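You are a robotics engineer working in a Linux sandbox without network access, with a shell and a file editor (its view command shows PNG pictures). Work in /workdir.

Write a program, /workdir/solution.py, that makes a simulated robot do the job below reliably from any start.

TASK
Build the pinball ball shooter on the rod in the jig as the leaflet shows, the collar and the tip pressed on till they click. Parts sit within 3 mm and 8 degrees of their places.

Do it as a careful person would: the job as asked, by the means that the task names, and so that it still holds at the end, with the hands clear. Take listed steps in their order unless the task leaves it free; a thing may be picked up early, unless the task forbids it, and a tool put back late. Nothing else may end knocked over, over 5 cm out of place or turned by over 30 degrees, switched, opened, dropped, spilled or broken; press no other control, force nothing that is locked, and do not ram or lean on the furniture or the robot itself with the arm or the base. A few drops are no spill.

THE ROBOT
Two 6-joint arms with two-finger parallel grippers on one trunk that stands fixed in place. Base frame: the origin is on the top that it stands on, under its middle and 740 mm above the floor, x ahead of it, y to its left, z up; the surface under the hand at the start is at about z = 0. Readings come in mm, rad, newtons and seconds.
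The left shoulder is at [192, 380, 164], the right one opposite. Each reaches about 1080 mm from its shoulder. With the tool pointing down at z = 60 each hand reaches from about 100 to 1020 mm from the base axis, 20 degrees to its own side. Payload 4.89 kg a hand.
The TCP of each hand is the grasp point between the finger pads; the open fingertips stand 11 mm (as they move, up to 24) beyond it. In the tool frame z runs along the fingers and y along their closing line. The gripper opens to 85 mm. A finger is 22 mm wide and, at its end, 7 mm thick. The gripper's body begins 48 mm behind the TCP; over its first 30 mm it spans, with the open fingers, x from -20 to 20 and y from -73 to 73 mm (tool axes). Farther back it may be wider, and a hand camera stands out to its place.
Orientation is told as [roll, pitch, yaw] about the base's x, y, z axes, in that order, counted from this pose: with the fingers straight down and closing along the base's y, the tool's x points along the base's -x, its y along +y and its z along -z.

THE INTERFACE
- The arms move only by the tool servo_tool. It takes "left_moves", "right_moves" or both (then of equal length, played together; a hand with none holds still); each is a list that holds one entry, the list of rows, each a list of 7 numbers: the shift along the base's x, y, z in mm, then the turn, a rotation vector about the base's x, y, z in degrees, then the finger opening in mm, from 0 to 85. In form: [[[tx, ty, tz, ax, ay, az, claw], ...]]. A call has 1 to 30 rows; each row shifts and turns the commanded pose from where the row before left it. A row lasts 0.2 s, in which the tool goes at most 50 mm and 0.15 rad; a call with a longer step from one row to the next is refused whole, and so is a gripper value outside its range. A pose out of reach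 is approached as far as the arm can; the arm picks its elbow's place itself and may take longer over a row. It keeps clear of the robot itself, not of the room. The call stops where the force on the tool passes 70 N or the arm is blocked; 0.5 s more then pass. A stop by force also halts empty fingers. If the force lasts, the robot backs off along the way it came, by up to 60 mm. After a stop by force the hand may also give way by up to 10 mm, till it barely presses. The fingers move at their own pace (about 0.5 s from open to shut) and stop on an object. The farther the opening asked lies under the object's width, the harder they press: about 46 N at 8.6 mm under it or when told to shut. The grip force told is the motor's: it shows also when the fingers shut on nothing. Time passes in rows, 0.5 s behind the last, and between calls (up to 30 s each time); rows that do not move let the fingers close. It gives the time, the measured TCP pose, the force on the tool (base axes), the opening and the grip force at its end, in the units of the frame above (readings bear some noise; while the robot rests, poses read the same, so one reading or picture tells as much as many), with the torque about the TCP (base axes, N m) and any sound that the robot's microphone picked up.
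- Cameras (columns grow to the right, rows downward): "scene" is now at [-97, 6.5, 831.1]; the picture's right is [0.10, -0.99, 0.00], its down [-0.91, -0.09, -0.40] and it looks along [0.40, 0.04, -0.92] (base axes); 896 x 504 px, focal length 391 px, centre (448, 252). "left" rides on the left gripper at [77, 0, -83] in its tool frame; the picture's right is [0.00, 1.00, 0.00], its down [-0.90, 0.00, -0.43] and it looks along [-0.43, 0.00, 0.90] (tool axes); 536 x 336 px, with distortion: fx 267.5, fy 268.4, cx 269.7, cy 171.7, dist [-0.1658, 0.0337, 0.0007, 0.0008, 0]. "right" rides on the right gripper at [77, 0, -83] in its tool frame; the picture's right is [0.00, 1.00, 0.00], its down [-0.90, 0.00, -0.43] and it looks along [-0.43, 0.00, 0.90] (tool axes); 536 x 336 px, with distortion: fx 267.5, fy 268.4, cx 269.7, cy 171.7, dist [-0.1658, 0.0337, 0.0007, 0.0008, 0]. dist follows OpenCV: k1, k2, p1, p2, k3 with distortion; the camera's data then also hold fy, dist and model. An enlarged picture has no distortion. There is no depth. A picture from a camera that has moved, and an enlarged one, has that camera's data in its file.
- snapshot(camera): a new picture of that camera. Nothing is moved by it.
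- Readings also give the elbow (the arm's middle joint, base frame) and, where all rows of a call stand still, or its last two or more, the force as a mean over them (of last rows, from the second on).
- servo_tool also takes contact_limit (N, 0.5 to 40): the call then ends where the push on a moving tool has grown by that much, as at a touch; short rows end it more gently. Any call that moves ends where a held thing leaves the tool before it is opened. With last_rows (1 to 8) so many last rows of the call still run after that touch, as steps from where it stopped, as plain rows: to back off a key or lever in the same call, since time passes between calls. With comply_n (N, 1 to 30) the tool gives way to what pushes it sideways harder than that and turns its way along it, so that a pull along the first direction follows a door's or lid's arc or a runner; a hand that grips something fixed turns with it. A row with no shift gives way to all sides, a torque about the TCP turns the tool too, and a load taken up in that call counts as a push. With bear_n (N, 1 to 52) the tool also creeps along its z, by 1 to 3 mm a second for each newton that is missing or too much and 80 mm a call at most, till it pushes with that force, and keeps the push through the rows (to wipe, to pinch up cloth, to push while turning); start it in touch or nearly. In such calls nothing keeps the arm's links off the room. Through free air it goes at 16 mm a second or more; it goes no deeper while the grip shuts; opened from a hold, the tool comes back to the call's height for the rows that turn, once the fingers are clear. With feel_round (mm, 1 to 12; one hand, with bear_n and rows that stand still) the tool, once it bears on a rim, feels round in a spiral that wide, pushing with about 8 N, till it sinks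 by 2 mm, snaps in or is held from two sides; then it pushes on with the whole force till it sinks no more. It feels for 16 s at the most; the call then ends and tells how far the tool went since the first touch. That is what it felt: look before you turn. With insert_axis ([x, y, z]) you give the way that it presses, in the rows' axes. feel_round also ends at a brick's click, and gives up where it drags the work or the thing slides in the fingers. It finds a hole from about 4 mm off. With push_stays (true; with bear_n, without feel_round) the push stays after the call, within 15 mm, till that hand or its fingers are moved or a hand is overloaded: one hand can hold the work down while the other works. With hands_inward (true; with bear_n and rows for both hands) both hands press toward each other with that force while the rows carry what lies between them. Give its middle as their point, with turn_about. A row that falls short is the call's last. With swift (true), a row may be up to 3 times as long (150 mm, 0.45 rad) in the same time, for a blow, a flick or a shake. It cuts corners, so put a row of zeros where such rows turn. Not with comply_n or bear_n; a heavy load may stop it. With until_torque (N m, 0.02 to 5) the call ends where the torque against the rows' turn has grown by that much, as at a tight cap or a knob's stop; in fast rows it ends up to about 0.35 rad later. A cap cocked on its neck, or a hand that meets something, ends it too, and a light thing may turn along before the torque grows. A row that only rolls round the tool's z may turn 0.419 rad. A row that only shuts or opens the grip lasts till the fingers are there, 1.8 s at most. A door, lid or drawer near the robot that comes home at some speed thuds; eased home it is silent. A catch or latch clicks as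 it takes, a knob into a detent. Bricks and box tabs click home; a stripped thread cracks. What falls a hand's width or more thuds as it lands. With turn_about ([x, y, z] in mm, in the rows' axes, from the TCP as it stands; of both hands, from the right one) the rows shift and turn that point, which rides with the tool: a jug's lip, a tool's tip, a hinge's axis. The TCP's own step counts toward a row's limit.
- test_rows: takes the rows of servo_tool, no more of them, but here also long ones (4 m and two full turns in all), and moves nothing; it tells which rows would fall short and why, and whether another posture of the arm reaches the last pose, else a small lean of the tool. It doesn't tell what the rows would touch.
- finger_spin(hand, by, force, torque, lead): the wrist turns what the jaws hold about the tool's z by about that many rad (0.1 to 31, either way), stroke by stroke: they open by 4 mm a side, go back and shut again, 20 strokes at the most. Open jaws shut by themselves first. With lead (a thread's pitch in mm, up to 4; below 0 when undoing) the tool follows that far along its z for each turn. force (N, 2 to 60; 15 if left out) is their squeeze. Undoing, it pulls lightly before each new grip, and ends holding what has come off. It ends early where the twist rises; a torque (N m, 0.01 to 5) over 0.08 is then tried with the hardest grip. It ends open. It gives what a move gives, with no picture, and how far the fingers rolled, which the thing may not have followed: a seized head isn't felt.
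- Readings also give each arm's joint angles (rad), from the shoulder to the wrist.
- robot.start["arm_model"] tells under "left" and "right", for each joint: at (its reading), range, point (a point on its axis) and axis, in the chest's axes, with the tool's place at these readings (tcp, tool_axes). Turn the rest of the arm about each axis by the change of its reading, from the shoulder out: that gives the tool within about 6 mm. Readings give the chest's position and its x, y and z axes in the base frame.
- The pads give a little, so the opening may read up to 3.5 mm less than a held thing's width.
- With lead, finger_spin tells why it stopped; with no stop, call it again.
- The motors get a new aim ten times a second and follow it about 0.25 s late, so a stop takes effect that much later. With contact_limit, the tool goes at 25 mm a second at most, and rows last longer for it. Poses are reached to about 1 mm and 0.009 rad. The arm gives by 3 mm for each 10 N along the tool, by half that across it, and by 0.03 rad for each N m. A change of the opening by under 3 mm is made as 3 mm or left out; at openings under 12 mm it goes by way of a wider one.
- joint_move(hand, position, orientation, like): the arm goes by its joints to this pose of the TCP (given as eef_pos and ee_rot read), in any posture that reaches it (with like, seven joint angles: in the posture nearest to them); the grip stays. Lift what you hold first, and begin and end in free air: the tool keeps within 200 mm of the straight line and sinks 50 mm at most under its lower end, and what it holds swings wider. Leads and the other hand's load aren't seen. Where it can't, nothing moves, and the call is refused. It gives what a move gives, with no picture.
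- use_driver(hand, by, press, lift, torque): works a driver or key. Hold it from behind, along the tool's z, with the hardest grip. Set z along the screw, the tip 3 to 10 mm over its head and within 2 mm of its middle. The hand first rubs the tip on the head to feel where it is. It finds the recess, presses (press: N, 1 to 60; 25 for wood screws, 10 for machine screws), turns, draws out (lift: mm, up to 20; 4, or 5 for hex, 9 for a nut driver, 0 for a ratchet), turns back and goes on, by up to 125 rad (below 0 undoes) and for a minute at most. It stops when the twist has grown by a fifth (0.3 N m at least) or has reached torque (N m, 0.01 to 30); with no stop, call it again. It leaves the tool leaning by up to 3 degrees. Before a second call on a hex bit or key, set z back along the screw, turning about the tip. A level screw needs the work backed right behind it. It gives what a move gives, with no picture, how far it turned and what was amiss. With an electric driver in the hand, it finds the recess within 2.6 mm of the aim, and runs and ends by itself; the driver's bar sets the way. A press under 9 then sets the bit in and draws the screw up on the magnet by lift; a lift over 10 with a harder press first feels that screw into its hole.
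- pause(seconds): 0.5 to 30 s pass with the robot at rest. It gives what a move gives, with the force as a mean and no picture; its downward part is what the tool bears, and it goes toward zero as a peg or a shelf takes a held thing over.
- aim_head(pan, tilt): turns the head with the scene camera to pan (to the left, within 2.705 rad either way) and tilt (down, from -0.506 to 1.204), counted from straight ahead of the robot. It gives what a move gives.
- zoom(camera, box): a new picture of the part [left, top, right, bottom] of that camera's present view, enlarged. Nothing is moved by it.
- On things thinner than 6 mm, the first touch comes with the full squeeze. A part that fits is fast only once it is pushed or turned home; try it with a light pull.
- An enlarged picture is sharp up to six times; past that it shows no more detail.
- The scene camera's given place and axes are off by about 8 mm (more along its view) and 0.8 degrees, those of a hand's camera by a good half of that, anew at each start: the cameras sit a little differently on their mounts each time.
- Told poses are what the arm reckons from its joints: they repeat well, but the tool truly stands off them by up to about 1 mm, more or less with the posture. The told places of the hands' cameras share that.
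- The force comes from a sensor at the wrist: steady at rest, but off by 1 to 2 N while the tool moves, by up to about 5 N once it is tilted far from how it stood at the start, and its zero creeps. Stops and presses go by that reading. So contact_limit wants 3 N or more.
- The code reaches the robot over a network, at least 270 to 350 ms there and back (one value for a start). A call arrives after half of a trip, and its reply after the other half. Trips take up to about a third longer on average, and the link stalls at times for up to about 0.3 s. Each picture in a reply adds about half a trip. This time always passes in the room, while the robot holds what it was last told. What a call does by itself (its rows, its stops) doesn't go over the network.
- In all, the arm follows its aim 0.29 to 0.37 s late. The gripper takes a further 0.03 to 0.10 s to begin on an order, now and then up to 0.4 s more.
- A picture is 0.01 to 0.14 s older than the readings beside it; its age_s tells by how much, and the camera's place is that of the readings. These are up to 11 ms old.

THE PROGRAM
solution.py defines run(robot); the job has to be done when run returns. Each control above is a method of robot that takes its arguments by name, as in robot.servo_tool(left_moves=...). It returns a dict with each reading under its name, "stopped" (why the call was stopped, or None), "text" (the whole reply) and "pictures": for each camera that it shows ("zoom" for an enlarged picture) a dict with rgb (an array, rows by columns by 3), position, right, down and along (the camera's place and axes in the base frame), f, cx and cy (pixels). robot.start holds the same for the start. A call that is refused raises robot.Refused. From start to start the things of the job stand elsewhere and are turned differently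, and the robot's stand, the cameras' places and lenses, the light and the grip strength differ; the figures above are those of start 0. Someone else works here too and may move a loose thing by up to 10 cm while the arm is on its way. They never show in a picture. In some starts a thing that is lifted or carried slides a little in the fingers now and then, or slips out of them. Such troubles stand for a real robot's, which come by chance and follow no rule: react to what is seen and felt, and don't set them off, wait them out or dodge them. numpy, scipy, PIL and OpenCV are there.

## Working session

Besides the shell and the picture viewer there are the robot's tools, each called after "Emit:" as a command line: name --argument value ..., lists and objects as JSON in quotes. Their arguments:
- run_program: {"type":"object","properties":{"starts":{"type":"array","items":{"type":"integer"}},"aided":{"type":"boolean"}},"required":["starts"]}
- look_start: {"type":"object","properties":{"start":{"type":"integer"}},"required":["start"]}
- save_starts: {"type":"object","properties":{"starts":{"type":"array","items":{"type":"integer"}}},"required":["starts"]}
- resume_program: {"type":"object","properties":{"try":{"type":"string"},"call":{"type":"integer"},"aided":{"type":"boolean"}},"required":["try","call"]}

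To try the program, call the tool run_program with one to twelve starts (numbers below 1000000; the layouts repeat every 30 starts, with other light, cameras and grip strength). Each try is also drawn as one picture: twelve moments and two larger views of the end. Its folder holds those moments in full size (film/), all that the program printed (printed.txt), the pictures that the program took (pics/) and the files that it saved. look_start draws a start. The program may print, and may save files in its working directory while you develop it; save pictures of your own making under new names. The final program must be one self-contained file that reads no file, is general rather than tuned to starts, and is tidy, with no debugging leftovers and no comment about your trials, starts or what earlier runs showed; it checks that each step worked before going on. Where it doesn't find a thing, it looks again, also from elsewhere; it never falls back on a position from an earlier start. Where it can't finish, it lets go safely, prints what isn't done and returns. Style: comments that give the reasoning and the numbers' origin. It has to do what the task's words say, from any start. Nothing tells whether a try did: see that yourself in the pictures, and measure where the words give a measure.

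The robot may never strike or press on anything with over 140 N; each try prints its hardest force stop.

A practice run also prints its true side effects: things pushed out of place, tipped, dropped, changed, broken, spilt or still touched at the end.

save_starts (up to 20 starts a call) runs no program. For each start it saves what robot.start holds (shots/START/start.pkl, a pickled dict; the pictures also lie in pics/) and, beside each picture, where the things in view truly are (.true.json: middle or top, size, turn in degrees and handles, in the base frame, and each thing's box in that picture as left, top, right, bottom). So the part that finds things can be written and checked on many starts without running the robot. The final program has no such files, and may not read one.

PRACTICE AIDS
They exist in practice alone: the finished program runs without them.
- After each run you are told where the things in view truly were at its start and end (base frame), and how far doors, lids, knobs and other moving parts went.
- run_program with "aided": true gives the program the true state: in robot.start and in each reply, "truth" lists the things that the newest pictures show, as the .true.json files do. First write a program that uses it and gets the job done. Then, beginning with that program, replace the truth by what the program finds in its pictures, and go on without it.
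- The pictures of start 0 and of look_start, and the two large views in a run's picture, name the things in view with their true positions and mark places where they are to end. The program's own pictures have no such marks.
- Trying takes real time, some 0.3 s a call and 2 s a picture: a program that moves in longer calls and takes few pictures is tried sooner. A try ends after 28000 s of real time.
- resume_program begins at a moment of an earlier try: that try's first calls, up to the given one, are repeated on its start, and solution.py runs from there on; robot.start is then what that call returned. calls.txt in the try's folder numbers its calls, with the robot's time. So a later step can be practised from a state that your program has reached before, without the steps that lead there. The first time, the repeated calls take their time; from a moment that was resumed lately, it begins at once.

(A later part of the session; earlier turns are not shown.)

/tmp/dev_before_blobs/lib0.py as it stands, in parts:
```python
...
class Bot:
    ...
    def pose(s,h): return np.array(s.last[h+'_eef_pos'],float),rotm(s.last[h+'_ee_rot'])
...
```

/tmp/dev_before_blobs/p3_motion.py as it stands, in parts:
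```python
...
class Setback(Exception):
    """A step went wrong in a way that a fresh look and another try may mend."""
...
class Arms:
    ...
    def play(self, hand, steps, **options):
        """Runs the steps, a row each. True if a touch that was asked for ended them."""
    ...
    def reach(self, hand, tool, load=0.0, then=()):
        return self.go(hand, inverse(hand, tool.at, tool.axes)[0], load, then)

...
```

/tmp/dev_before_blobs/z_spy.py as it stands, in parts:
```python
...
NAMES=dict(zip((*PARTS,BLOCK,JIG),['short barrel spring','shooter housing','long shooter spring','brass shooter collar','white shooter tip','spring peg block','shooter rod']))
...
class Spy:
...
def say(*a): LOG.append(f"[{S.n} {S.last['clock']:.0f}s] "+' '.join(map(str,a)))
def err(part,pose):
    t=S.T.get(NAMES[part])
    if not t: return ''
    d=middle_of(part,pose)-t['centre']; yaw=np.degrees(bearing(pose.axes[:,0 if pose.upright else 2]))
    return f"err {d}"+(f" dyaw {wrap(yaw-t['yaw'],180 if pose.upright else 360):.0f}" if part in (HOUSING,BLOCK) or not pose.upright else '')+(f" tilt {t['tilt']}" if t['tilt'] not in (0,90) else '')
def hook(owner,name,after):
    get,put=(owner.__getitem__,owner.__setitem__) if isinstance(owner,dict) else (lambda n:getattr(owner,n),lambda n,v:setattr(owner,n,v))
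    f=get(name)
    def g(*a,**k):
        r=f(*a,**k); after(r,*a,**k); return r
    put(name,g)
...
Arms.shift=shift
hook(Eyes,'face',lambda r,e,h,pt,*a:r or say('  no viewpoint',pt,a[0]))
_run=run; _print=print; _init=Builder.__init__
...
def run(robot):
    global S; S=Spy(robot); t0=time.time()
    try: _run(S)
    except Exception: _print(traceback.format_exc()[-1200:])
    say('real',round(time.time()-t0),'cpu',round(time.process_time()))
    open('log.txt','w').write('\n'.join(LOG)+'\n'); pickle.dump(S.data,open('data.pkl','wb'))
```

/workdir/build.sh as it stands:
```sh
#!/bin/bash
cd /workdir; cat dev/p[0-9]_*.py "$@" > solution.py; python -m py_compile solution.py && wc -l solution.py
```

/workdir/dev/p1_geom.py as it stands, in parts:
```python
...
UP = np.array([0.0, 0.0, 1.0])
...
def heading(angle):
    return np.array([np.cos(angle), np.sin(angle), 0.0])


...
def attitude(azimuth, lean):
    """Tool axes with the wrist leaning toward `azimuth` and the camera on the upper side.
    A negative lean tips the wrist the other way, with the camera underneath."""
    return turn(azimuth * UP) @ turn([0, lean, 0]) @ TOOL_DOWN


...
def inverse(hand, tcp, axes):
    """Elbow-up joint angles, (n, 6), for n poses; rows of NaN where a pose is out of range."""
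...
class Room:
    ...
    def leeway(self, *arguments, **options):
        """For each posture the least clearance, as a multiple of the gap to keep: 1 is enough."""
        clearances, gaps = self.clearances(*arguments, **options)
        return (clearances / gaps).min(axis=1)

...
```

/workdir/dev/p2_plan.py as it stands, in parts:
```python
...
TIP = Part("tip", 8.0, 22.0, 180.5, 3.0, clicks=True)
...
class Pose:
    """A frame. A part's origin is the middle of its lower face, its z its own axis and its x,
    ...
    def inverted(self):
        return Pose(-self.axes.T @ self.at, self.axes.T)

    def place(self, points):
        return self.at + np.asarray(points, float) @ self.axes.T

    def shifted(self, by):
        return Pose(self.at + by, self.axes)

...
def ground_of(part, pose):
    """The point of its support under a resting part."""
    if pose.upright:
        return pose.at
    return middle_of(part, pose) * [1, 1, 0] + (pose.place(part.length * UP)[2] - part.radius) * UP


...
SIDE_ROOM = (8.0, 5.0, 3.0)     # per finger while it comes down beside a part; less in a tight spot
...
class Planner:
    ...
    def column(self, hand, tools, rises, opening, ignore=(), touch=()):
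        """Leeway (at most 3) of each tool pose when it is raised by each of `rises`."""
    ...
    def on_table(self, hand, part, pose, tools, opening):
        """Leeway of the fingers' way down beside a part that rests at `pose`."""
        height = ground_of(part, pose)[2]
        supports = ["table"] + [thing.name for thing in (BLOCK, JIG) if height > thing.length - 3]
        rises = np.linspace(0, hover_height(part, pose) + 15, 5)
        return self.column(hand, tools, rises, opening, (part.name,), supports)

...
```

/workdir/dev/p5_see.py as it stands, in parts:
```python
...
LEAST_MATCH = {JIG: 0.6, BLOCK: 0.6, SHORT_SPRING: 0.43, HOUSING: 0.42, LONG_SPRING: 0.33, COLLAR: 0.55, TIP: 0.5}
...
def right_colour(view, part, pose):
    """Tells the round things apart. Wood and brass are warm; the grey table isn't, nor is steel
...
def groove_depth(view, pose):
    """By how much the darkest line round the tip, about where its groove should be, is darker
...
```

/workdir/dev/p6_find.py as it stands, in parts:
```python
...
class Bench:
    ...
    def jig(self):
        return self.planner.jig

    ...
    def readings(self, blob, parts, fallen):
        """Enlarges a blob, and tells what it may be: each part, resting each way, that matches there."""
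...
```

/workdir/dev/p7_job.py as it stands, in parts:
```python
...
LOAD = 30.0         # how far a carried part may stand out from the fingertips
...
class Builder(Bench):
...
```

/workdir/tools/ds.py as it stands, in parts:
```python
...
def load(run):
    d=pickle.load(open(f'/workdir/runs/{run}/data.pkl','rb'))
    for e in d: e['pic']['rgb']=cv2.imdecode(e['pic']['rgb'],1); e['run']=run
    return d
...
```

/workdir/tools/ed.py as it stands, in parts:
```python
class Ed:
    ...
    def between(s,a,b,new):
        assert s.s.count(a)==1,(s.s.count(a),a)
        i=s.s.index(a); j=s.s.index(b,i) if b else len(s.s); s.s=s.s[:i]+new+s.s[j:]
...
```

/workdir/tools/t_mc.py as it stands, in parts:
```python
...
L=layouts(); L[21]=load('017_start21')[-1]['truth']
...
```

```bash
cd /workdir && cat > /tmp/e.py <<'E'
import sys; sys.path.insert(0,'/workdir/tools')
from ed import Ed
with Ed('p2_plan.py') as r:
    r('''SIDE_ROOM = (8.0, 5.0, 3.0)     # per finger while it comes down beside a part; less in a tight spot
''','''# Ways down beside a part: the room per finger, and the slant (see way_up). The later ones serve
# in tight spots and under overhangs.
APPROACHES = ((8.0, 0.0), (5.0, 0.0), (3.0, 0.0), (5.0, 1.5), (3.0, 1.5))
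''')
    r('''    opening: float      # on the way down
''','''    opening: float      # on the way down
    slant: float        # of that way
''')
    r('''def hover_height(part, pose):''','''def way_up(axes, slant):
    """The hand's shift for each mm that it rises: straight up, or also back toward its wrist."""
    return UP - slant * axes[..., 2] * [1, 1, 0]


def hover_height(part, pose):''')
    r("def column(self, hand, tools, rises, opening, ignore=(), touch=()):","def column(self, hand, tools, rises, opening, ignore=(), touch=(), slant=0.0):")
    r("inverse(hand, at[alive] + rise * UP, axes[alive])","inverse(hand, at[alive] + rise * way_up(axes[alive], slant), axes[alive])")
    r("def on_table(self, hand, part, pose, tools, opening):","def on_table(self, hand, part, pose, tools, opening, slant=0.0):")
    r("(part.name,), supports)","(part.name,), supports, slant)")
    r('''            for tightness, side_room in enumerate(SIDE_ROOM):
                if not rest:
                    break''','''            for tightness, (side_room, slant) in enumerate(APPROACHES):
                if not rest or slant and ground_of(part, pose)[2] > 5:      # on the block it may stand on a peg
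                    break''')
    r("leeway = self.on_table(hand, part, pose, tools, opening)","leeway = self.on_table(hand, part, pose, tools, opening, slant)")
    r("width, opening, own_cost + cost)","width, opening, slant, own_cost + cost)")
    r("if -4 < gap < 1]","if -10 < gap < 1]")
with Ed('p7_job.py') as r:
    r('''        rise = hover_height(part, planned) * UP
''','''        way = way_up(grip.tool.axes, grip.slant)
        rise = hover_height(part, planned) * way
''')
    r("tool.shifted(rise + 15 * UP)","tool.shifted(rise + 15 * way)")
with Ed('z_spy.py') as r:
    r.between("hook(G,'recognise'","hook(G,'adjust'","""def _rec(r,v,p,g,reach):
    tag=S.data[-1]['tag']
    if tag.startswith(('confirm','pick')): say(' ',tag.split()[0],p.name,'|' if r[0].upright else '-',f'{r[1]*LEAST_MATCH[p]:.2f}','' if r[1]>1 else 'NO',err(p,r[0]),'' if right_colour(v,p,r[0]) else 'BADCOLOUR',*([f'both {LASTFIT[0][1]:.2f} {LASTFIT[1][1]:.2f} groove {groove_depth(v,LASTFIT[0][0]):.2f} {groove_depth(v,LASTFIT[1][0]):.2f}'] if p is TIP else []))
hook(G,'recognise',_rec)
hook(Bench,'readings',lambda r,b,blob,*a:say('   blob',blob.round(),[f'{l.thing.name[:5]}{"|" if l.pose.upright else "-"}{l.merit:.2f}' for l in r]))
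""")
    r("part=L.get('thing') or L.get('part')","part=L['lead'].thing if f.f_code.co_name=='confirm' else L.get('part')")
    r("if tag=='sweep': tag='lead' if direct else 'tile'","tag={'sweep':'tile','readings':'blob'}.get(tag,tag)")
    r("for a,b in L.items() if isinstance(b,Pose)}","for a,b in [*L.items(),('lead',getattr(L.get('lead'),'pose',None))] if isinstance(b,Pose)}")
    r("g.width,g.opening,round","g.width,g.opening,g.slant,round")
E
python /tmp/e.py; cat > dev/z_topple.py <<'E'
DROPPED=set(); _pick=Builder.pick
def pick(b,part,grip):
    r=_pick(b,part,grip)
    if r and part not in DROPPED and part is not TIP:
        DROPPED.add(part); rng=np.random.default_rng(int(abs(b.arms.readings['left_eef_pos'][0])*1000+S.n))
        lean=np.arcsin(grip.tool.axes[2,0])
        for _ in range(300):
            at=b.load.origin.at*[1,1,0]+rng.uniform(0,110)*heading(rng.uniform(0,7))+rng.uniform(65,85)*UP
            if min(f(at*[1,1,0]+10*UP) for n,f in b.room.solids.items() if n!='table')<45 or b.jig.inverted().place(at)[0]<-200: continue
            tool=Pose(at,attitude(rng.uniform(0,7),lean-np.radians(rng.uniform(55,70))))
            if b.room.leeway(b.hand,inverse(b.hand,tool.at,tool.axes),40)[0]>1.5 and b.arms.reach(b.hand,tool,LOAD): break
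        say('DROP',part.name,'from',b.arms.tool(b.hand).at)
        b.arms.claw[b.hand]=40; b.arms.play(b.hand,[b.arms.REST]*3); b.arms.claw[b.hand]=0; b.arms.play(b.hand,[b.arms.REST])
        raise Setback('(dropped on purpose)')
    return r
Builder.pick=pick
hook(Bench,'survey',lambda r,b,parts,*a:say('   truth',{k:v for k,v in S.T.get(NAMES[parts[0]],{}).items() if k in('centre','tilt','foot_top_z')}))
_p=print
def print(*a):
    if 'on purpose' not in a[0]: _p(*a)
E
./build.sh dev/z_spy.py dev/z_topple.py; export OMP_NUM_THREADS=1 OPENBLAS_NUM_THREADS=1; (timeout 500 python tools/t_mc.py lying 9,35,53,63,82,94,115,118,149 > /tmp/s0.txt 2>&1 &) ; python tools/t_mc.py moved 26,47,78,85,107,146; python tools/t_plan.py | grep -E 'NO|MOVE' | cut -c1-200; cat /tmp/s0.txt
```

```text
1815 solution.py
26 tip NONE [172.  72.   8.] [(15, 'jig'), (45, 'rod')] grips 0 0 0s
moved {'tip': {'none': 1, 'move': 1}, 'short spring': {'direct': 2}, 'collar': {'direct': 2}}
 0 | sho r 32 o16 c0.8 f35 | hou r 40 o16 c0.3 f0 | lon r 40 o16 c0.2 f0 | col r 32 o16 c0.6 f0 | tip r 0 o16 c1.2 MOVE w22 94 2s
 2 | hou r 40 o16 c0.2 f0 | lon r 24 o16 c0.9 f0 | col r 40 o16 c0.2 f0 | tip r -12 o16 c1.9 MOVE w22 95 3s
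 3 | sho l 40 o16 c1.2 f37 | hou l 40 o16 c0.4 f0 | lon l 40 o16 c0.3 f0 | col l 40 o16 c0.4 f0 | tip l 24 o16 c1.7 MOVE w16 153 3s
 9 | sho r 40 o16 c0.2 f37 | hou r 40 o16 c0.2 f0 NOROUTE | lon r 40 o16 c0.2 f0 | col r 32 o16 c0.5 f0 | tip r -12 o16 c0.8 f0 4s
16 | sho r 40 o16 c0.4 f37 | hou r 32 o16 c0.7 f0 | lon r 32 o16 c0.5 f0 | col r 40 o16 c0.2 f0 | tip r 24 o16 c0.8 MOVE w16 104 3s
26 | sho r 40 o16 c0.2 f37 | hou r 40 o16 c0.2 f0 | lon r 40 o16 c0.2 f0 | col r 32 o16 c0.6 f0 | tip r 12 o16 c1.4 MOVE w22 139 3s
27 | sho r 32 o16 c0.6 f35 | hou r 40 o16 c0.3 f0 | lon r 40 o16 c1.4 f0 | col r 40 o16 c0.3 f0 | tip r 0 o16 c0.5 MOVE w16 52 2s
9 housing NONE [ 19. 157.  22.] [(39, 'jig'), (67, 'stack')] grips 0 0 0s
35 short spring NONE [ 491. -352.    9.] [(35, 'leaflet'), (140, 'block')] grips 0 0 0s
53 collar NONE [247.   4.   9.] [(7, 'jig'), (50, 'stack')] grips 0 0 0s
63 housing NONE [ 64. -92.  27.] [(18, 'foot'), (29, 'tip')] grips 0 0 0s
82 long spring NONE [ 90. 332.   7.] [(17, '1'), (88, 'collar')] grips 0 0 0s
94 short spring NONE [195. 141.   9.] [(11, 'jig'), (61, 'rod')] grips 0 0 0s
115 long spring NONE [152. 311.   7.] [(3, 'block'), (25, 'pegs')] grips 0 0 0s
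118 housing NONE [  2. 208.  22.] [(66, 'tip'), (107, '1')] grips 0 0 0s
149 housing NONE [  52. -102.   27.] [(50, 'leaflet'), (51, 'foot')] grips 2 2 24s
lying {'housing': {'none': 4}, 'short spring': {'none': 2}, 'collar': {'none': 1}, 'long spring': {'none': 2}}
```

Emit:
run_program --starts '[3,9,28,29,5,0,12,21]' --aided true

```text
start 3: the program ran to its end; ended at 48 s after 27 calls; force stops 0; side effects: none; picture: runs/019_start3/film.png
truly, at the start (base frame, mm): short barrel spring middle [34.0, 275.0, 10.0], turned -128.0 degrees; shooter housing middle [40.0, -100.0, 23.0], turned 155.0 degrees; long shooter spring middle [249.0, 288.0, 44.0], turned -123.0 degrees; brass shooter collar middle [201.0, 372.0, 5.0], turned 119.0 degrees; white shooter tip middle [67.0, -33.0, 8.0], turned -75.0 degrees; ball shooter leaflet middle [316.0, -43.0, 133.0], turned -123.0 degrees; scrap tray middle [404.0, 497.0, 13.0], turned -123.0 degrees; brass post nut middle [594.0, 675.0, 63.0], turned -123.0 degrees; playfield leaflet middle [718.0, 530.0, 133.0], turned -123.0 degrees; spring peg block middle [221.0, 247.0, 10.0], turned -123.0 degrees; new cover middle [621.0, 814.0, 16.0], turned -123.0 degrees
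truly, at the end (base frame, mm): short barrel spring middle [34.0, 275.0, 10.0], turned -128.0 degrees; shooter housing middle [40.0, -100.0, 23.0], turned 155.0 degrees; long shooter spring middle [249.0, 288.0, 44.0], turned -123.0 degrees; brass shooter collar middle [201.0, 372.0, 5.0], turned 119.0 degrees; white shooter tip middle [67.0, -33.0, 8.0], turned -75.0 degrees; spring peg block middle [221.0, 247.0, 10.0], turned -123.0 degrees; ball shooter leaflet middle [316.0, -43.0, 133.0], turned -123.0 degrees; shooter rod middle [116.0, 88.0, 101.0], turned -123.0 degrees; scrap tray middle [404.0, 497.0, 13.0], turned -123.0 degrees
                    ~~~~~~~~~~~~~~~^^^^^^^^^^^
  File "solution.py", line 1692, in persist
    step(*arguments)
    ~~~~^^^^^^^^^^^^
  File "solution.py", line 1611, in fit
    self.survey(PARTS[PARTS.index(part):], self.lost_at * [1, 1, 0] if lost else self.jig.at, lost)
    ~~~~~~~~~~~^^^^^^^^^^^^^^^^^^^^^^^^^^^^^^^^^^^^^^^^^^^^^^^^^^^^^^^^^^^^^^^^^^^^^^^^^^^^^^^^^^^^
  File "solution.py", line 1759, in g
    r=f(*a,**k); after(r,*a,**k); return r
  File "solution.py", line 1759, in g
    r=f(*a,**k); after(r,*a,**k); return r
  File "solution.py", line 1423, in survey
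    self.sweep([BLOCK], around, slants)
    ~~~~~~~~~~^^^^^^^^^^^^^^^^^^^^^^^^^
  File "solution.py", line 1411, in sweep
    self.confirm(leads)
    ~~~~~~~~~~~~^^^^^^^
  File "solution.py", line 1363, in confirm
    if fits or not (leads and self.eyes.face(self.hand, leads[0].middle, 330, (35, 25, 45, 12, 0), unlike=views)):
                              ~~~~~~~~~~~~~~^^^^^^^^^^^^^^^^^^^^^^^^^^^^^^^^^^^^^^^^^^^^^^^^^^^^^^^^^^^^^^^^^^^^
  File "solution.py", line 1759, in g
    r=f(*a,**k); after(r,*a,**k); return r
                 ~~~~~^^^^^^^^^^
TypeError: <lambda>() got an unexpected keyword argument 'unlike'

start 9: the program ran to its end; ended at 50 s after 27 calls; force stops 0; side effects: none; picture: runs/019_start9/film.png
truly, at the start (base frame, mm): short barrel spring middle [304.0, 214.0, 10.0], turned -125.0 degrees; shooter housing middle [46.0, 164.0, 23.0], turned -24.0 degrees; long shooter spring middle [190.0, 297.0, 44.0], turned -117.0 degrees; brass shooter collar middle [239.0, 399.0, 5.0], turned -19.0 degrees; white shooter tip middle [2.0, -171.0, 8.0], turned 125.0 degrees; ball shooter leaflet middle [316.0, -43.0, 133.0], turned -123.0 degrees; brass post nut middle [594.0, 675.0, 63.0], turned -123.0 degrees; shooter rod middle [116.0, 88.0, 101.0], turned -123.0 degrees; scrap tray middle [404.0, 497.0, 13.0], turned -123.0 degrees
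truly, at the end (base frame, mm): short barrel spring middle [304.0, 214.0, 10.0], turned -125.0 degrees; shooter housing middle [46.0, 164.0, 23.0], turned -24.0 degrees; long shooter spring middle [190.0, 297.0, 44.0], turned -117.0 degrees; brass shooter collar middle [239.0, 399.0, 5.0], turned -19.0 degrees; white shooter tip middle [2.0, -171.0, 8.0], turned 125.0 degrees; spring peg block middle [168.0, 253.0, 10.0], turned -117.0 degrees; shooter rod middle [116.0, 88.0, 101.0], turned -123.0 degrees; ball shooter leaflet middle [316.0, -43.0, 133.0], turned -123.0 degrees; scrap tray middle [404.0, 497.0, 13.0], turned -123.0 degrees
                    ~~~~~~~~~~~~~~~^^^^^^^^^^^
  File "solution.py", line 1692, in persist
    step(*arguments)
    ~~~~^^^^^^^^^^^^
  File "solution.py", line 1611, in fit
    self.survey(PARTS[PARTS.index(part):], self.lost_at * [1, 1, 0] if lost else self.jig.at, lost)
    ~~~~~~~~~~~^^^^^^^^^^^^^^^^^^^^^^^^^^^^^^^^^^^^^^^^^^^^^^^^^^^^^^^^^^^^^^^^^^^^^^^^^^^^^^^^^^^^
  File "solution.py", line 1759, in g
    r=f(*a,**k); after(r,*a,**k); return r
  File "solution.py", line 1759, in g
    r=f(*a,**k); after(r,*a,**k); return r
  File "solution.py", line 1423, in survey
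    self.sweep([BLOCK], around, slants)
    ~~~~~~~~~~^^^^^^^^^^^^^^^^^^^^^^^^^
  File "solution.py", line 1411, in sweep
    self.confirm(leads)
    ~~~~~~~~~~~~^^^^^^^
  File "solution.py", line 1363, in confirm
    if fits or not (leads and self.eyes.face(self.hand, leads[0].middle, 330, (35, 25, 45, 12, 0), unlike=views)):
                              ~~~~~~~~~~~~~~^^^^^^^^^^^^^^^^^^^^^^^^^^^^^^^^^^^^^^^^^^^^^^^^^^^^^^^^^^^^^^^^^^^^
  File "solution.py", line 1759, in g
    r=f(*a,**k); after(r,*a,**k); return r
                 ~~~~~^^^^^^^^^^
TypeError: <lambda>() got an unexpected keyword argument 'unlike'

start 28: the program ran to its end; ended at 58 s after 31 calls; force stops 0; side effects: none; picture: runs/019_start28/film.png
truly, at the start (base frame, mm): short barrel spring middle [413.0, 335.0, 10.0], turned 97.0 degrees; shooter housing middle [31.0, 159.0, 23.0], turned -139.0 degrees; long shooter spring middle [299.0, 338.0, 44.0], turned -123.0 degrees; brass shooter collar middle [119.0, 313.0, 5.0], turned 134.0 degrees; white shooter tip middle [105.0, 176.0, 8.0], turned -170.0 degrees; ball shooter leaflet middle [366.0, 7.0, 133.0], turned -123.0 degrees; scrap tray middle [454.0, 547.0, 13.0], turned -123.0 degrees; brass post nut middle [644.0, 725.0, 63.0], turned -123.0 degrees; playfield leaflet middle [768.0, 580.0, 133.0], turned -123.0 degrees; shooter rod middle [166.0, 138.0, 101.0], turned -123.0 degrees; spring peg block middle [271.0, 297.0, 10.0], turned -123.0 degrees
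truly, at the end (base frame, mm): short barrel spring middle [413.0, 335.0, 10.0], turned 97.0 degrees; shooter housing middle [31.0, 159.0, 23.0], turned -139.0 degrees; long shooter spring middle [299.0, 338.0, 44.0], turned -123.0 degrees; brass shooter collar middle [119.0, 313.0, 5.0], turned 134.0 degrees; white shooter tip middle [105.0, 176.0, 8.0], turned -170.0 degrees; shooter rod middle [166.0, 138.0, 101.0], turned -123.0 degrees; spring peg block middle [271.0, 297.0, 10.0], turned -123.0 degrees; ball shooter leaflet middle [366.0, 7.0, 133.0], turned -123.0 degrees; scrap tray middle [454.0, 547.0, 13.0], turned -123.0 degrees
                    ~~~~~~~~~~~~~~~^^^^^^^^^^^
  File "solution.py", line 1692, in persist
    step(*arguments)
    ~~~~^^^^^^^^^^^^
  File "solution.py", line 1611, in fit
    self.survey(PARTS[PARTS.index(part):], self.lost_at * [1, 1, 0] if lost else self.jig.at, lost)
    ~~~~~~~~~~~^^^^^^^^^^^^^^^^^^^^^^^^^^^^^^^^^^^^^^^^^^^^^^^^^^^^^^^^^^^^^^^^^^^^^^^^^^^^^^^^^^^^
  File "solution.py", line 1759, in g
    r=f(*a,**k); after(r,*a,**k); return r
  File "solution.py", line 1759, in g
    r=f(*a,**k); after(r,*a,**k); return r
  File "solution.py", line 1423, in survey
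    self.sweep([BLOCK], around, slants)
    ~~~~~~~~~~^^^^^^^^^^^^^^^^^^^^^^^^^
  File "solution.py", line 1411, in sweep
    self.confirm(leads)
    ~~~~~~~~~~~~^^^^^^^
  File "solution.py", line 1363, in confirm
    if fits or not (leads and self.eyes.face(self.hand, leads[0].middle, 330, (35, 25, 45, 12, 0), unlike=views)):
                              ~~~~~~~~~~~~~~^^^^^^^^^^^^^^^^^^^^^^^^^^^^^^^^^^^^^^^^^^^^^^^^^^^^^^^^^^^^^^^^^^^^
  File "solution.py", line 1759, in g
    r=f(*a,**k); after(r,*a,**k); return r
                 ~~~~~^^^^^^^^^^
TypeError: <lambda>() got an unexpected keyword argument 'unlike'

start 29: the program ran to its end; ended at 51 s after 27 calls; force stops 0; side effects: none; picture: runs/019_start29/film.png
truly, at the start (base frame, mm): short barrel spring middle [58.0, 297.0, 10.0], turned 139.0 degrees; shooter housing middle [60.0, -145.0, 23.0], turned 155.0 degrees; long shooter spring middle [278.0, 300.0, 44.0], turned -97.0 degrees; brass shooter collar middle [160.0, 313.0, 5.0], turned -45.0 degrees; ball shooter leaflet middle [316.0, -43.0, 133.0], turned -123.0 degrees; brass post nut middle [594.0, 675.0, 63.0], turned -123.0 degrees; new cover middle [621.0, 814.0, 16.0], turned -123.0 degrees; scrap tray middle [404.0, 497.0, 13.0], turned -123.0 degrees; cover rest middle [619.0, 823.0, 7.0], turned -123.0 degrees; spring peg block middle [272.0, 250.0, 10.0], turned -97.0 degrees
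truly, at the end (base frame, mm): short barrel spring middle [58.0, 297.0, 10.0], turned 139.0 degrees; shooter housing middle [60.0, -145.0, 23.0], turned 155.0 degrees; long shooter spring middle [278.0, 300.0, 44.0], turned -97.0 degrees; brass shooter collar middle [160.0, 313.0, 5.0], turned -45.0 degrees; white shooter tip middle [81.0, -2.0, 8.0], turned 94.0 degrees; spring peg block middle [272.0, 250.0, 10.0], turned -97.0 degrees; ball shooter leaflet middle [316.0, -43.0, 133.0], turned -123.0 degrees; shooter rod middle [116.0, 88.0, 101.0], turned -123.0 degrees; scrap tray middle [404.0, 497.0, 13.0], turned -123.0 degrees
                    ~~~~~~~~~~~~~~~^^^^^^^^^^^
  File "solution.py", line 1692, in persist
    step(*arguments)
    ~~~~^^^^^^^^^^^^
  File "solution.py", line 1611, in fit
    self.survey(PARTS[PARTS.index(part):], self.lost_at * [1, 1, 0] if lost else self.jig.at, lost)
    ~~~~~~~~~~~^^^^^^^^^^^^^^^^^^^^^^^^^^^^^^^^^^^^^^^^^^^^^^^^^^^^^^^^^^^^^^^^^^^^^^^^^^^^^^^^^^^^
  File "solution.py", line 1759, in g
    r=f(*a,**k); after(r,*a,**k); return r
  File "solution.py", line 1759, in g
    r=f(*a,**k); after(r,*a,**k); return r
  File "solution.py", line 1423, in survey
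    self.sweep([BLOCK], around, slants)
    ~~~~~~~~~~^^^^^^^^^^^^^^^^^^^^^^^^^
  File "solution.py", line 1411, in sweep
    self.confirm(leads)
    ~~~~~~~~~~~~^^^^^^^
  File "solution.py", line 1363, in confirm
    if fits or not (leads and self.eyes.face(self.hand, leads[0].middle, 330, (35, 25, 45, 12, 0), unlike=views)):
                              ~~~~~~~~~~~~~~^^^^^^^^^^^^^^^^^^^^^^^^^^^^^^^^^^^^^^^^^^^^^^^^^^^^^^^^^^^^^^^^^^^^
  File "solution.py", line 1759, in g
    r=f(*a,**k); after(r,*a,**k); return r
                 ~~~~~^^^^^^^^^^
TypeError: <lambda>() got an unexpected keyword argument 'unlike'

start 5: the program ran to its end; ended at 52 s after 28 calls; force stops 0; side effects: none; picture: runs/019_start5/film.png
truly, at the start (base frame, mm): short barrel spring middle [462.0, -359.0, 10.0], turned -103.0 degrees; shooter housing middle [220.0, -794.0, 23.0], turned -45.0 degrees; long shooter spring middle [331.0, -431.0, 44.0], turned -102.0 degrees; brass shooter collar middle [317.0, -504.0, 15.0], turned 33.0 degrees; white shooter tip middle [314.0, -676.0, 8.0], turned -151.0 degrees; playfield leaflet middle [486.0, 104.0, 133.0], turned -78.0 degrees; brass post nut middle [296.0, 119.0, 63.0], turned -78.0 degrees; scrap tray middle [288.0, -140.0, 13.0], turned -78.0 degrees; shooter rod middle [374.0, -633.0, 101.0], turned -78.0 degrees; new cover middle [218.0, 237.0, 16.0], turned -78.0 degrees; cover rest middle [209.0, 242.0, 7.0], turned -78.0 degrees
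truly, at the end (base frame, mm): short barrel spring middle [462.0, -359.0, 10.0], turned -103.0 degrees; shooter housing middle [220.0, -794.0, 23.0], turned -45.0 degrees; long shooter spring middle [331.0, -431.0, 44.0], turned -102.0 degrees; brass shooter collar middle [317.0, -504.0, 15.0], turned 33.0 degrees; white shooter tip middle [314.0, -676.0, 8.0], turned -151.0 degrees; spring peg block middle [320.0, -480.0, 10.0], turned -102.0 degrees; ball shooter leaflet middle [607.0, -585.0, 133.0], turned -78.0 degrees; shooter rod middle [374.0, -633.0, 101.0], turned -78.0 degrees; scrap tray middle [288.0, -140.0, 13.0], turned -78.0 degrees
                    ~~~~~~~~~~~~~~~^^^^^^^^^^^
  File "solution.py", line 1692, in persist
    step(*arguments)
    ~~~~^^^^^^^^^^^^
  File "solution.py", line 1611, in fit
    self.survey(PARTS[PARTS.index(part):], self.lost_at * [1, 1, 0] if lost else self.jig.at, lost)
    ~~~~~~~~~~~^^^^^^^^^^^^^^^^^^^^^^^^^^^^^^^^^^^^^^^^^^^^^^^^^^^^^^^^^^^^^^^^^^^^^^^^^^^^^^^^^^^^
  File "solution.py", line 1759, in g
    r=f(*a,**k); after(r,*a,**k); return r
  File "solution.py", line 1759, in g
    r=f(*a,**k); after(r,*a,**k); return r
  File "solution.py", line 1423, in survey
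    self.sweep([BLOCK], around, slants)
    ~~~~~~~~~~^^^^^^^^^^^^^^^^^^^^^^^^^
  File "solution.py", line 1411, in sweep
    self.confirm(leads)
    ~~~~~~~~~~~~^^^^^^^
  File "solution.py", line 1363, in confirm
    if fits or not (leads and self.eyes.face(self.hand, leads[0].middle, 330, (35, 25, 45, 12, 0), unlike=views)):
                              ~~~~~~~~~~~~~~^^^^^^^^^^^^^^^^^^^^^^^^^^^^^^^^^^^^^^^^^^^^^^^^^^^^^^^^^^^^^^^^^^^^
  File "solution.py", line 1759, in g
    r=f(*a,**k); after(r,*a,**k); return r
                 ~~~~~^^^^^^^^^^
TypeError: <lambda>() got an unexpected keyword argument 'unlike'

start 0: the program ran to its end; ended at 56 s after 28 calls; force stops 0; side effects: none; picture: runs/019_start0/film.png
truly, at the start (base frame, mm): short barrel spring middle [235.0, 381.0, 10.0], turned -39.0 degrees; shooter housing middle [221.0, -133.0, 23.0], turned -95.0 degrees; long shooter spring middle [107.0, 254.0, 44.0], turned -69.0 degrees; brass shooter collar middle [189.0, 359.0, 5.0], turned 2.0 degrees; white shooter tip middle [202.0, -6.0, 8.0], turned 146.0 degrees; ball shooter leaflet middle [466.0, 122.0, 133.0], turned -78.0 degrees; playfield leaflet middle [345.0, 812.0, 133.0], turned -78.0 degrees; brass post nut middle [154.0, 827.0, 63.0], turned -78.0 degrees; shooter rod middle [232.0, 74.0, 101.0], turned -78.0 degrees; scrap tray middle [146.0, 567.0, 13.0], turned -78.0 degrees; new cover middle [76.0, 944.0, 16.0], turned -78.0 degrees; cover rest middle [68.0, 949.0, 7.0], turned -78.0 degrees
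truly, at the end (base frame, mm): short barrel spring middle [235.0, 381.0, 10.0], turned -39.0 degrees; shooter housing middle [221.0, -133.0, 23.0], turned -95.0 degrees; long shooter spring middle [107.0, 254.0, 44.0], turned -69.0 degrees; brass shooter collar middle [189.0, 359.0, 5.0], turned 2.0 degrees; white shooter tip middle [202.0, -6.0, 8.0], turned 146.0 degrees; spring peg block middle [125.0, 207.0, 10.0], turned -69.0 degrees; shooter rod middle [232.0, 74.0, 101.0], turned -78.0 degrees; scrap tray middle [146.0, 567.0, 13.0], turned -78.0 degrees
                    ~~~~~~~~~~~~~~~^^^^^^^^^^^
  File "solution.py", line 1692, in persist
    step(*arguments)
    ~~~~^^^^^^^^^^^^
  File "solution.py", line 1611, in fit
    self.survey(PARTS[PARTS.index(part):], self.lost_at * [1, 1, 0] if lost else self.jig.at, lost)
    ~~~~~~~~~~~^^^^^^^^^^^^^^^^^^^^^^^^^^^^^^^^^^^^^^^^^^^^^^^^^^^^^^^^^^^^^^^^^^^^^^^^^^^^^^^^^^^^
  File "solution.py", line 1759, in g
    r=f(*a,**k); after(r,*a,**k); return r
  File "solution.py", line 1759, in g
    r=f(*a,**k); after(r,*a,**k); return r
  File "solution.py", line 1423, in survey
    self.sweep([BLOCK], around, slants)
    ~~~~~~~~~~^^^^^^^^^^^^^^^^^^^^^^^^^
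  File "solution.py", line 1411, in sweep
    self.confirm(leads)
    ~~~~~~~~~~~~^^^^^^^
  File "solution.py", line 1363, in confirm
    if fits or not (leads and self.eyes.face(self.hand, leads[0].middle, 330, (35, 25, 45, 12, 0), unlike=views)):
                              ~~~~~~~~~~~~~~^^^^^^^^^^^^^^^^^^^^^^^^^^^^^^^^^^^^^^^^^^^^^^^^^^^^^^^^^^^^^^^^^^^^
  File "solution.py", line 1759, in g
    r=f(*a,**k); after(r,*a,**k); return r
                 ~~~~~^^^^^^^^^^
TypeError: <lambda>() got an unexpected keyword argument 'unlike'

start 12: the program ran to its end; ended at 51 s after 28 calls; force stops 0; side effects: none; picture: runs/019_start12/film.png
truly, at the start (base frame, mm): short barrel spring middle [323.0, 395.0, 10.0], turned -54.0 degrees; shooter housing middle [256.0, -199.0, 23.0], turned -28.0 degrees; long shooter spring middle [236.0, 359.0, 44.0], turned -101.0 degrees; brass shooter collar middle [87.0, 34.0, 5.0], turned 152.0 degrees; white shooter tip middle [147.0, -11.0, 8.0], turned 53.0 degrees; ball shooter leaflet middle [466.0, 122.0, 133.0], turned -78.0 degrees; shooter rod middle [232.0, 74.0, 101.0], turned -78.0 degrees; playfield leaflet middle [345.0, 812.0, 133.0], turned -78.0 degrees
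truly, at the end (base frame, mm): short barrel spring middle [323.0, 395.0, 10.0], turned -54.0 degrees; shooter housing middle [256.0, -199.0, 23.0], turned -28.0 degrees; long shooter spring middle [236.0, 359.0, 44.0], turned -101.0 degrees; brass shooter collar middle [87.0, 34.0, 5.0], turned 152.0 degrees; white shooter tip middle [147.0, -11.0, 8.0], turned 53.0 degrees; spring peg block middle [226.0, 309.0, 10.0], turned -101.0 degrees; shooter rod middle [232.0, 74.0, 101.0], turned -78.0 degrees; scrap tray middle [146.0, 567.0, 13.0], turned -78.0 degrees; ball shooter leaflet middle [466.0, 122.0, 133.0], turned -78.0 degrees
                    ~~~~~~~~~~~~~~~^^^^^^^^^^^
  File "solution.py", line 1692, in persist
    step(*arguments)
    ~~~~^^^^^^^^^^^^
  File "solution.py", line 1611, in fit
    self.survey(PARTS[PARTS.index(part):], self.lost_at * [1, 1, 0] if lost else self.jig.at, lost)
    ~~~~~~~~~~~^^^^^^^^^^^^^^^^^^^^^^^^^^^^^^^^^^^^^^^^^^^^^^^^^^^^^^^^^^^^^^^^^^^^^^^^^^^^^^^^^^^^
  File "solution.py", line 1759, in g
    r=f(*a,**k); after(r,*a,**k); return r
  File "solution.py", line 1759, in g
    r=f(*a,**k); after(r,*a,**k); return r
  File "solution.py", line 1423, in survey
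    self.sweep([BLOCK], around, slants)
    ~~~~~~~~~~^^^^^^^^^^^^^^^^^^^^^^^^^
  File "solution.py", line 1411, in sweep
    self.confirm(leads)
    ~~~~~~~~~~~~^^^^^^^
  File "solution.py", line 1363, in confirm
    if fits or not (leads and self.eyes.face(self.hand, leads[0].middle, 330, (35, 25, 45, 12, 0), unlike=views)):
                              ~~~~~~~~~~~~~~^^^^^^^^^^^^^^^^^^^^^^^^^^^^^^^^^^^^^^^^^^^^^^^^^^^^^^^^^^^^^^^^^^^^
  File "solution.py", line 1759, in g
    r=f(*a,**k); after(r,*a,**k); return r
                 ~~~~~^^^^^^^^^^
TypeError: <lambda>() got an unexpected keyword argument 'unlike'

start 21: the program ran to its end; ended at 52 s after 31 calls; force stops 0; side effects: none; picture: runs/019_start21/film.png
truly, at the start (base frame, mm): short barrel spring middle [191.0, 405.0, 10.0], turned -87.0 degrees; shooter housing middle [200.0, -182.0, 23.0], turned -78.0 degrees; long shooter spring middle [268.0, 345.0, 44.0], turned -97.0 degrees; brass shooter collar middle [180.0, -9.0, 5.0], turned 30.0 degrees; white shooter tip middle [342.0, -202.0, 8.0], turned 152.0 degrees; ball shooter leaflet middle [487.0, -31.0, 133.0], turned -62.0 degrees; spring peg block middle [262.0, 295.0, 10.0], turned -97.0 degrees
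truly, at the end (base frame, mm): short barrel spring middle [191.0, 405.0, 10.0], turned -87.0 degrees; shooter housing middle [200.0, -182.0, 23.0], turned -78.0 degrees; long shooter spring middle [268.0, 345.0, 44.0], turned -97.0 degrees; brass shooter collar middle [180.0, -9.0, 5.0], turned 30.0 degrees; white shooter tip middle [342.0, -202.0, 8.0], turned 152.0 degrees; spring peg block middle [262.0, 295.0, 10.0], turned -97.0 degrees; shooter rod middle [232.0, 74.0, 101.0], turned -78.0 degrees; scrap tray middle [146.0, 567.0, 13.0], turned -78.0 degrees
                    ~~~~~~~~~~~~~~~^^^^^^^^^^^
  File "solution.py", line 1692, in persist
    step(*arguments)
    ~~~~^^^^^^^^^^^^
  File "solution.py", line 1611, in fit
    self.survey(PARTS[PARTS.index(part):], self.lost_at * [1, 1, 0] if lost else self.jig.at, lost)
    ~~~~~~~~~~~^^^^^^^^^^^^^^^^^^^^^^^^^^^^^^^^^^^^^^^^^^^^^^^^^^^^^^^^^^^^^^^^^^^^^^^^^^^^^^^^^^^^
  File "solution.py", line 1759, in g
    r=f(*a,**k); after(r,*a,**k); return r
  File "solution.py", line 1759, in g
    r=f(*a,**k); after(r,*a,**k); return r
  File "solution.py", line 1423, in survey
    self.sweep([BLOCK], around, slants)
    ~~~~~~~~~~^^^^^^^^^^^^^^^^^^^^^^^^^
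  File "solution.py", line 1411, in sweep
    self.confirm(leads)
    ~~~~~~~~~~~~^^^^^^^
  File "solution.py", line 1363, in confirm
    if fits or not (leads and self.eyes.face(self.hand, leads[0].middle, 330, (35, 25, 45, 12, 0), unlike=views)):
                              ~~~~~~~~~~~~~~^^^^^^^^^^^^^^^^^^^^^^^^^^^^^^^^^^^^^^^^^^^^^^^^^^^^^^^^^^^^^^^^^^^^
  File "solution.py", line 1759, in g
    r=f(*a,**k); after(r,*a,**k); return r
                 ~~~~~^^^^^^^^^^
TypeError: <lambda>() got an unexpected keyword argument 'unlike'
```

```bash
cd /workdir && sed -i "s/lambda r,e,h,pt,\*a:r or/lambda r,e,h,pt,*a,**k:r or/; s/except Exception: _print(traceback.format_exc()\[-1200:\])/except Exception: say(traceback.format_exc()); _print('CRASH',traceback.format_exc()[-150:])/" dev/z_spy.py && ./build.sh dev/z_spy.py dev/z_topple.py && python -m pyflakes solution.py 2>&1 | head
```

```text
1815 solution.py
python3.13: No module named pyflakes
```

Emit:
run_program --starts '[3,9]' --aided true

```text
start 3: the program ran to its end; ended at 984 s after 584 calls; force stops 0; side effects: none; picture: runs/020_start3/film.png
truly, at the start (base frame, mm): short barrel spring middle [34.0, 275.0, 10.0], turned -128.0 degrees; shooter housing middle [40.0, -100.0, 23.0], turned 155.0 degrees; long shooter spring middle [249.0, 288.0, 44.0], turned -123.0 degrees; brass shooter collar middle [201.0, 372.0, 5.0], turned 119.0 degrees; white shooter tip middle [67.0, -33.0, 8.0], turned -75.0 degrees; ball shooter leaflet middle [316.0, -43.0, 133.0], turned -123.0 degrees; scrap tray middle [404.0, 497.0, 13.0], turned -123.0 degrees; brass post nut middle [594.0, 675.0, 63.0], turned -123.0 degrees; playfield leaflet middle [718.0, 530.0, 133.0], turned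 -123.0 degrees; spring peg block middle [221.0, 247.0, 10.0], turned -123.0 degrees; new cover middle [621.0, 814.0, 16.0], turned -123.0 degrees
truly, at the end (base frame, mm): shooter housing middle [116.0, 88.0, 74.0], turned 57.0 degrees; long shooter spring middle [116.0, 88.0, 130.0], turned -31.0 degrees; brass shooter collar middle [117.0, 88.0, 169.0], turned 161.0 degrees; white shooter tip middle [117.0, 88.0, 192.0], turned -114.0 degrees
[211] To fit the housing: a move was stopped: stopped in row 3 (right hand): the held thing left the tool; the commanded pose is now the measured one; trying again.
[307] To fit the long spring: a move was stopped: stopped in row 14 (left hand): the held thing left the tool; the commanded pose is now the measured one; trying again.
[426] To fit the collar: a move was stopped: stopped in row 10 (left hand): the held thing left the tool; the commanded pose is now the measured one; trying again.
[505] To fit the tip: it is no longer where it was seen; trying again.
[584] The shooter is built.

start 9: the program ran to its end; ended at 897 s after 508 calls; force stops 0; side effects: none; picture: runs/020_start9/film.png
truly, at the start (base frame, mm): short barrel spring middle [304.0, 214.0, 10.0], turned -125.0 degrees; shooter housing middle [46.0, 164.0, 23.0], turned -24.0 degrees; long shooter spring middle [190.0, 297.0, 44.0], turned -117.0 degrees; brass shooter collar middle [239.0, 399.0, 5.0], turned -19.0 degrees; white shooter tip middle [2.0, -171.0, 8.0], turned 125.0 degrees; ball shooter leaflet middle [316.0, -43.0, 133.0], turned -123.0 degrees; brass post nut middle [594.0, 675.0, 63.0], turned -123.0 degrees; shooter rod middle [116.0, 88.0, 101.0], turned -123.0 degrees; scrap tray middle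 [404.0, 497.0, 13.0], turned -123.0 degrees
truly, at the end (base frame, mm): shooter housing middle [117.0, 88.0, 74.0], turned -123.0 degrees; long shooter spring middle [117.0, 89.0, 130.0], turned -122.0 degrees; brass shooter collar middle [117.0, 88.0, 169.0], turned -111.0 degrees; white shooter tip middle [117.0, 88.0, 192.0], turned 41.0 degrees
[354] To fit the collar: it is no longer where it was seen; trying again.
[395] To fit the collar: a move was stopped: stopped in row 4 (right hand): the held thing left the tool; the commanded pose is now the measured one; trying again.
[508] The shooter is built.
```

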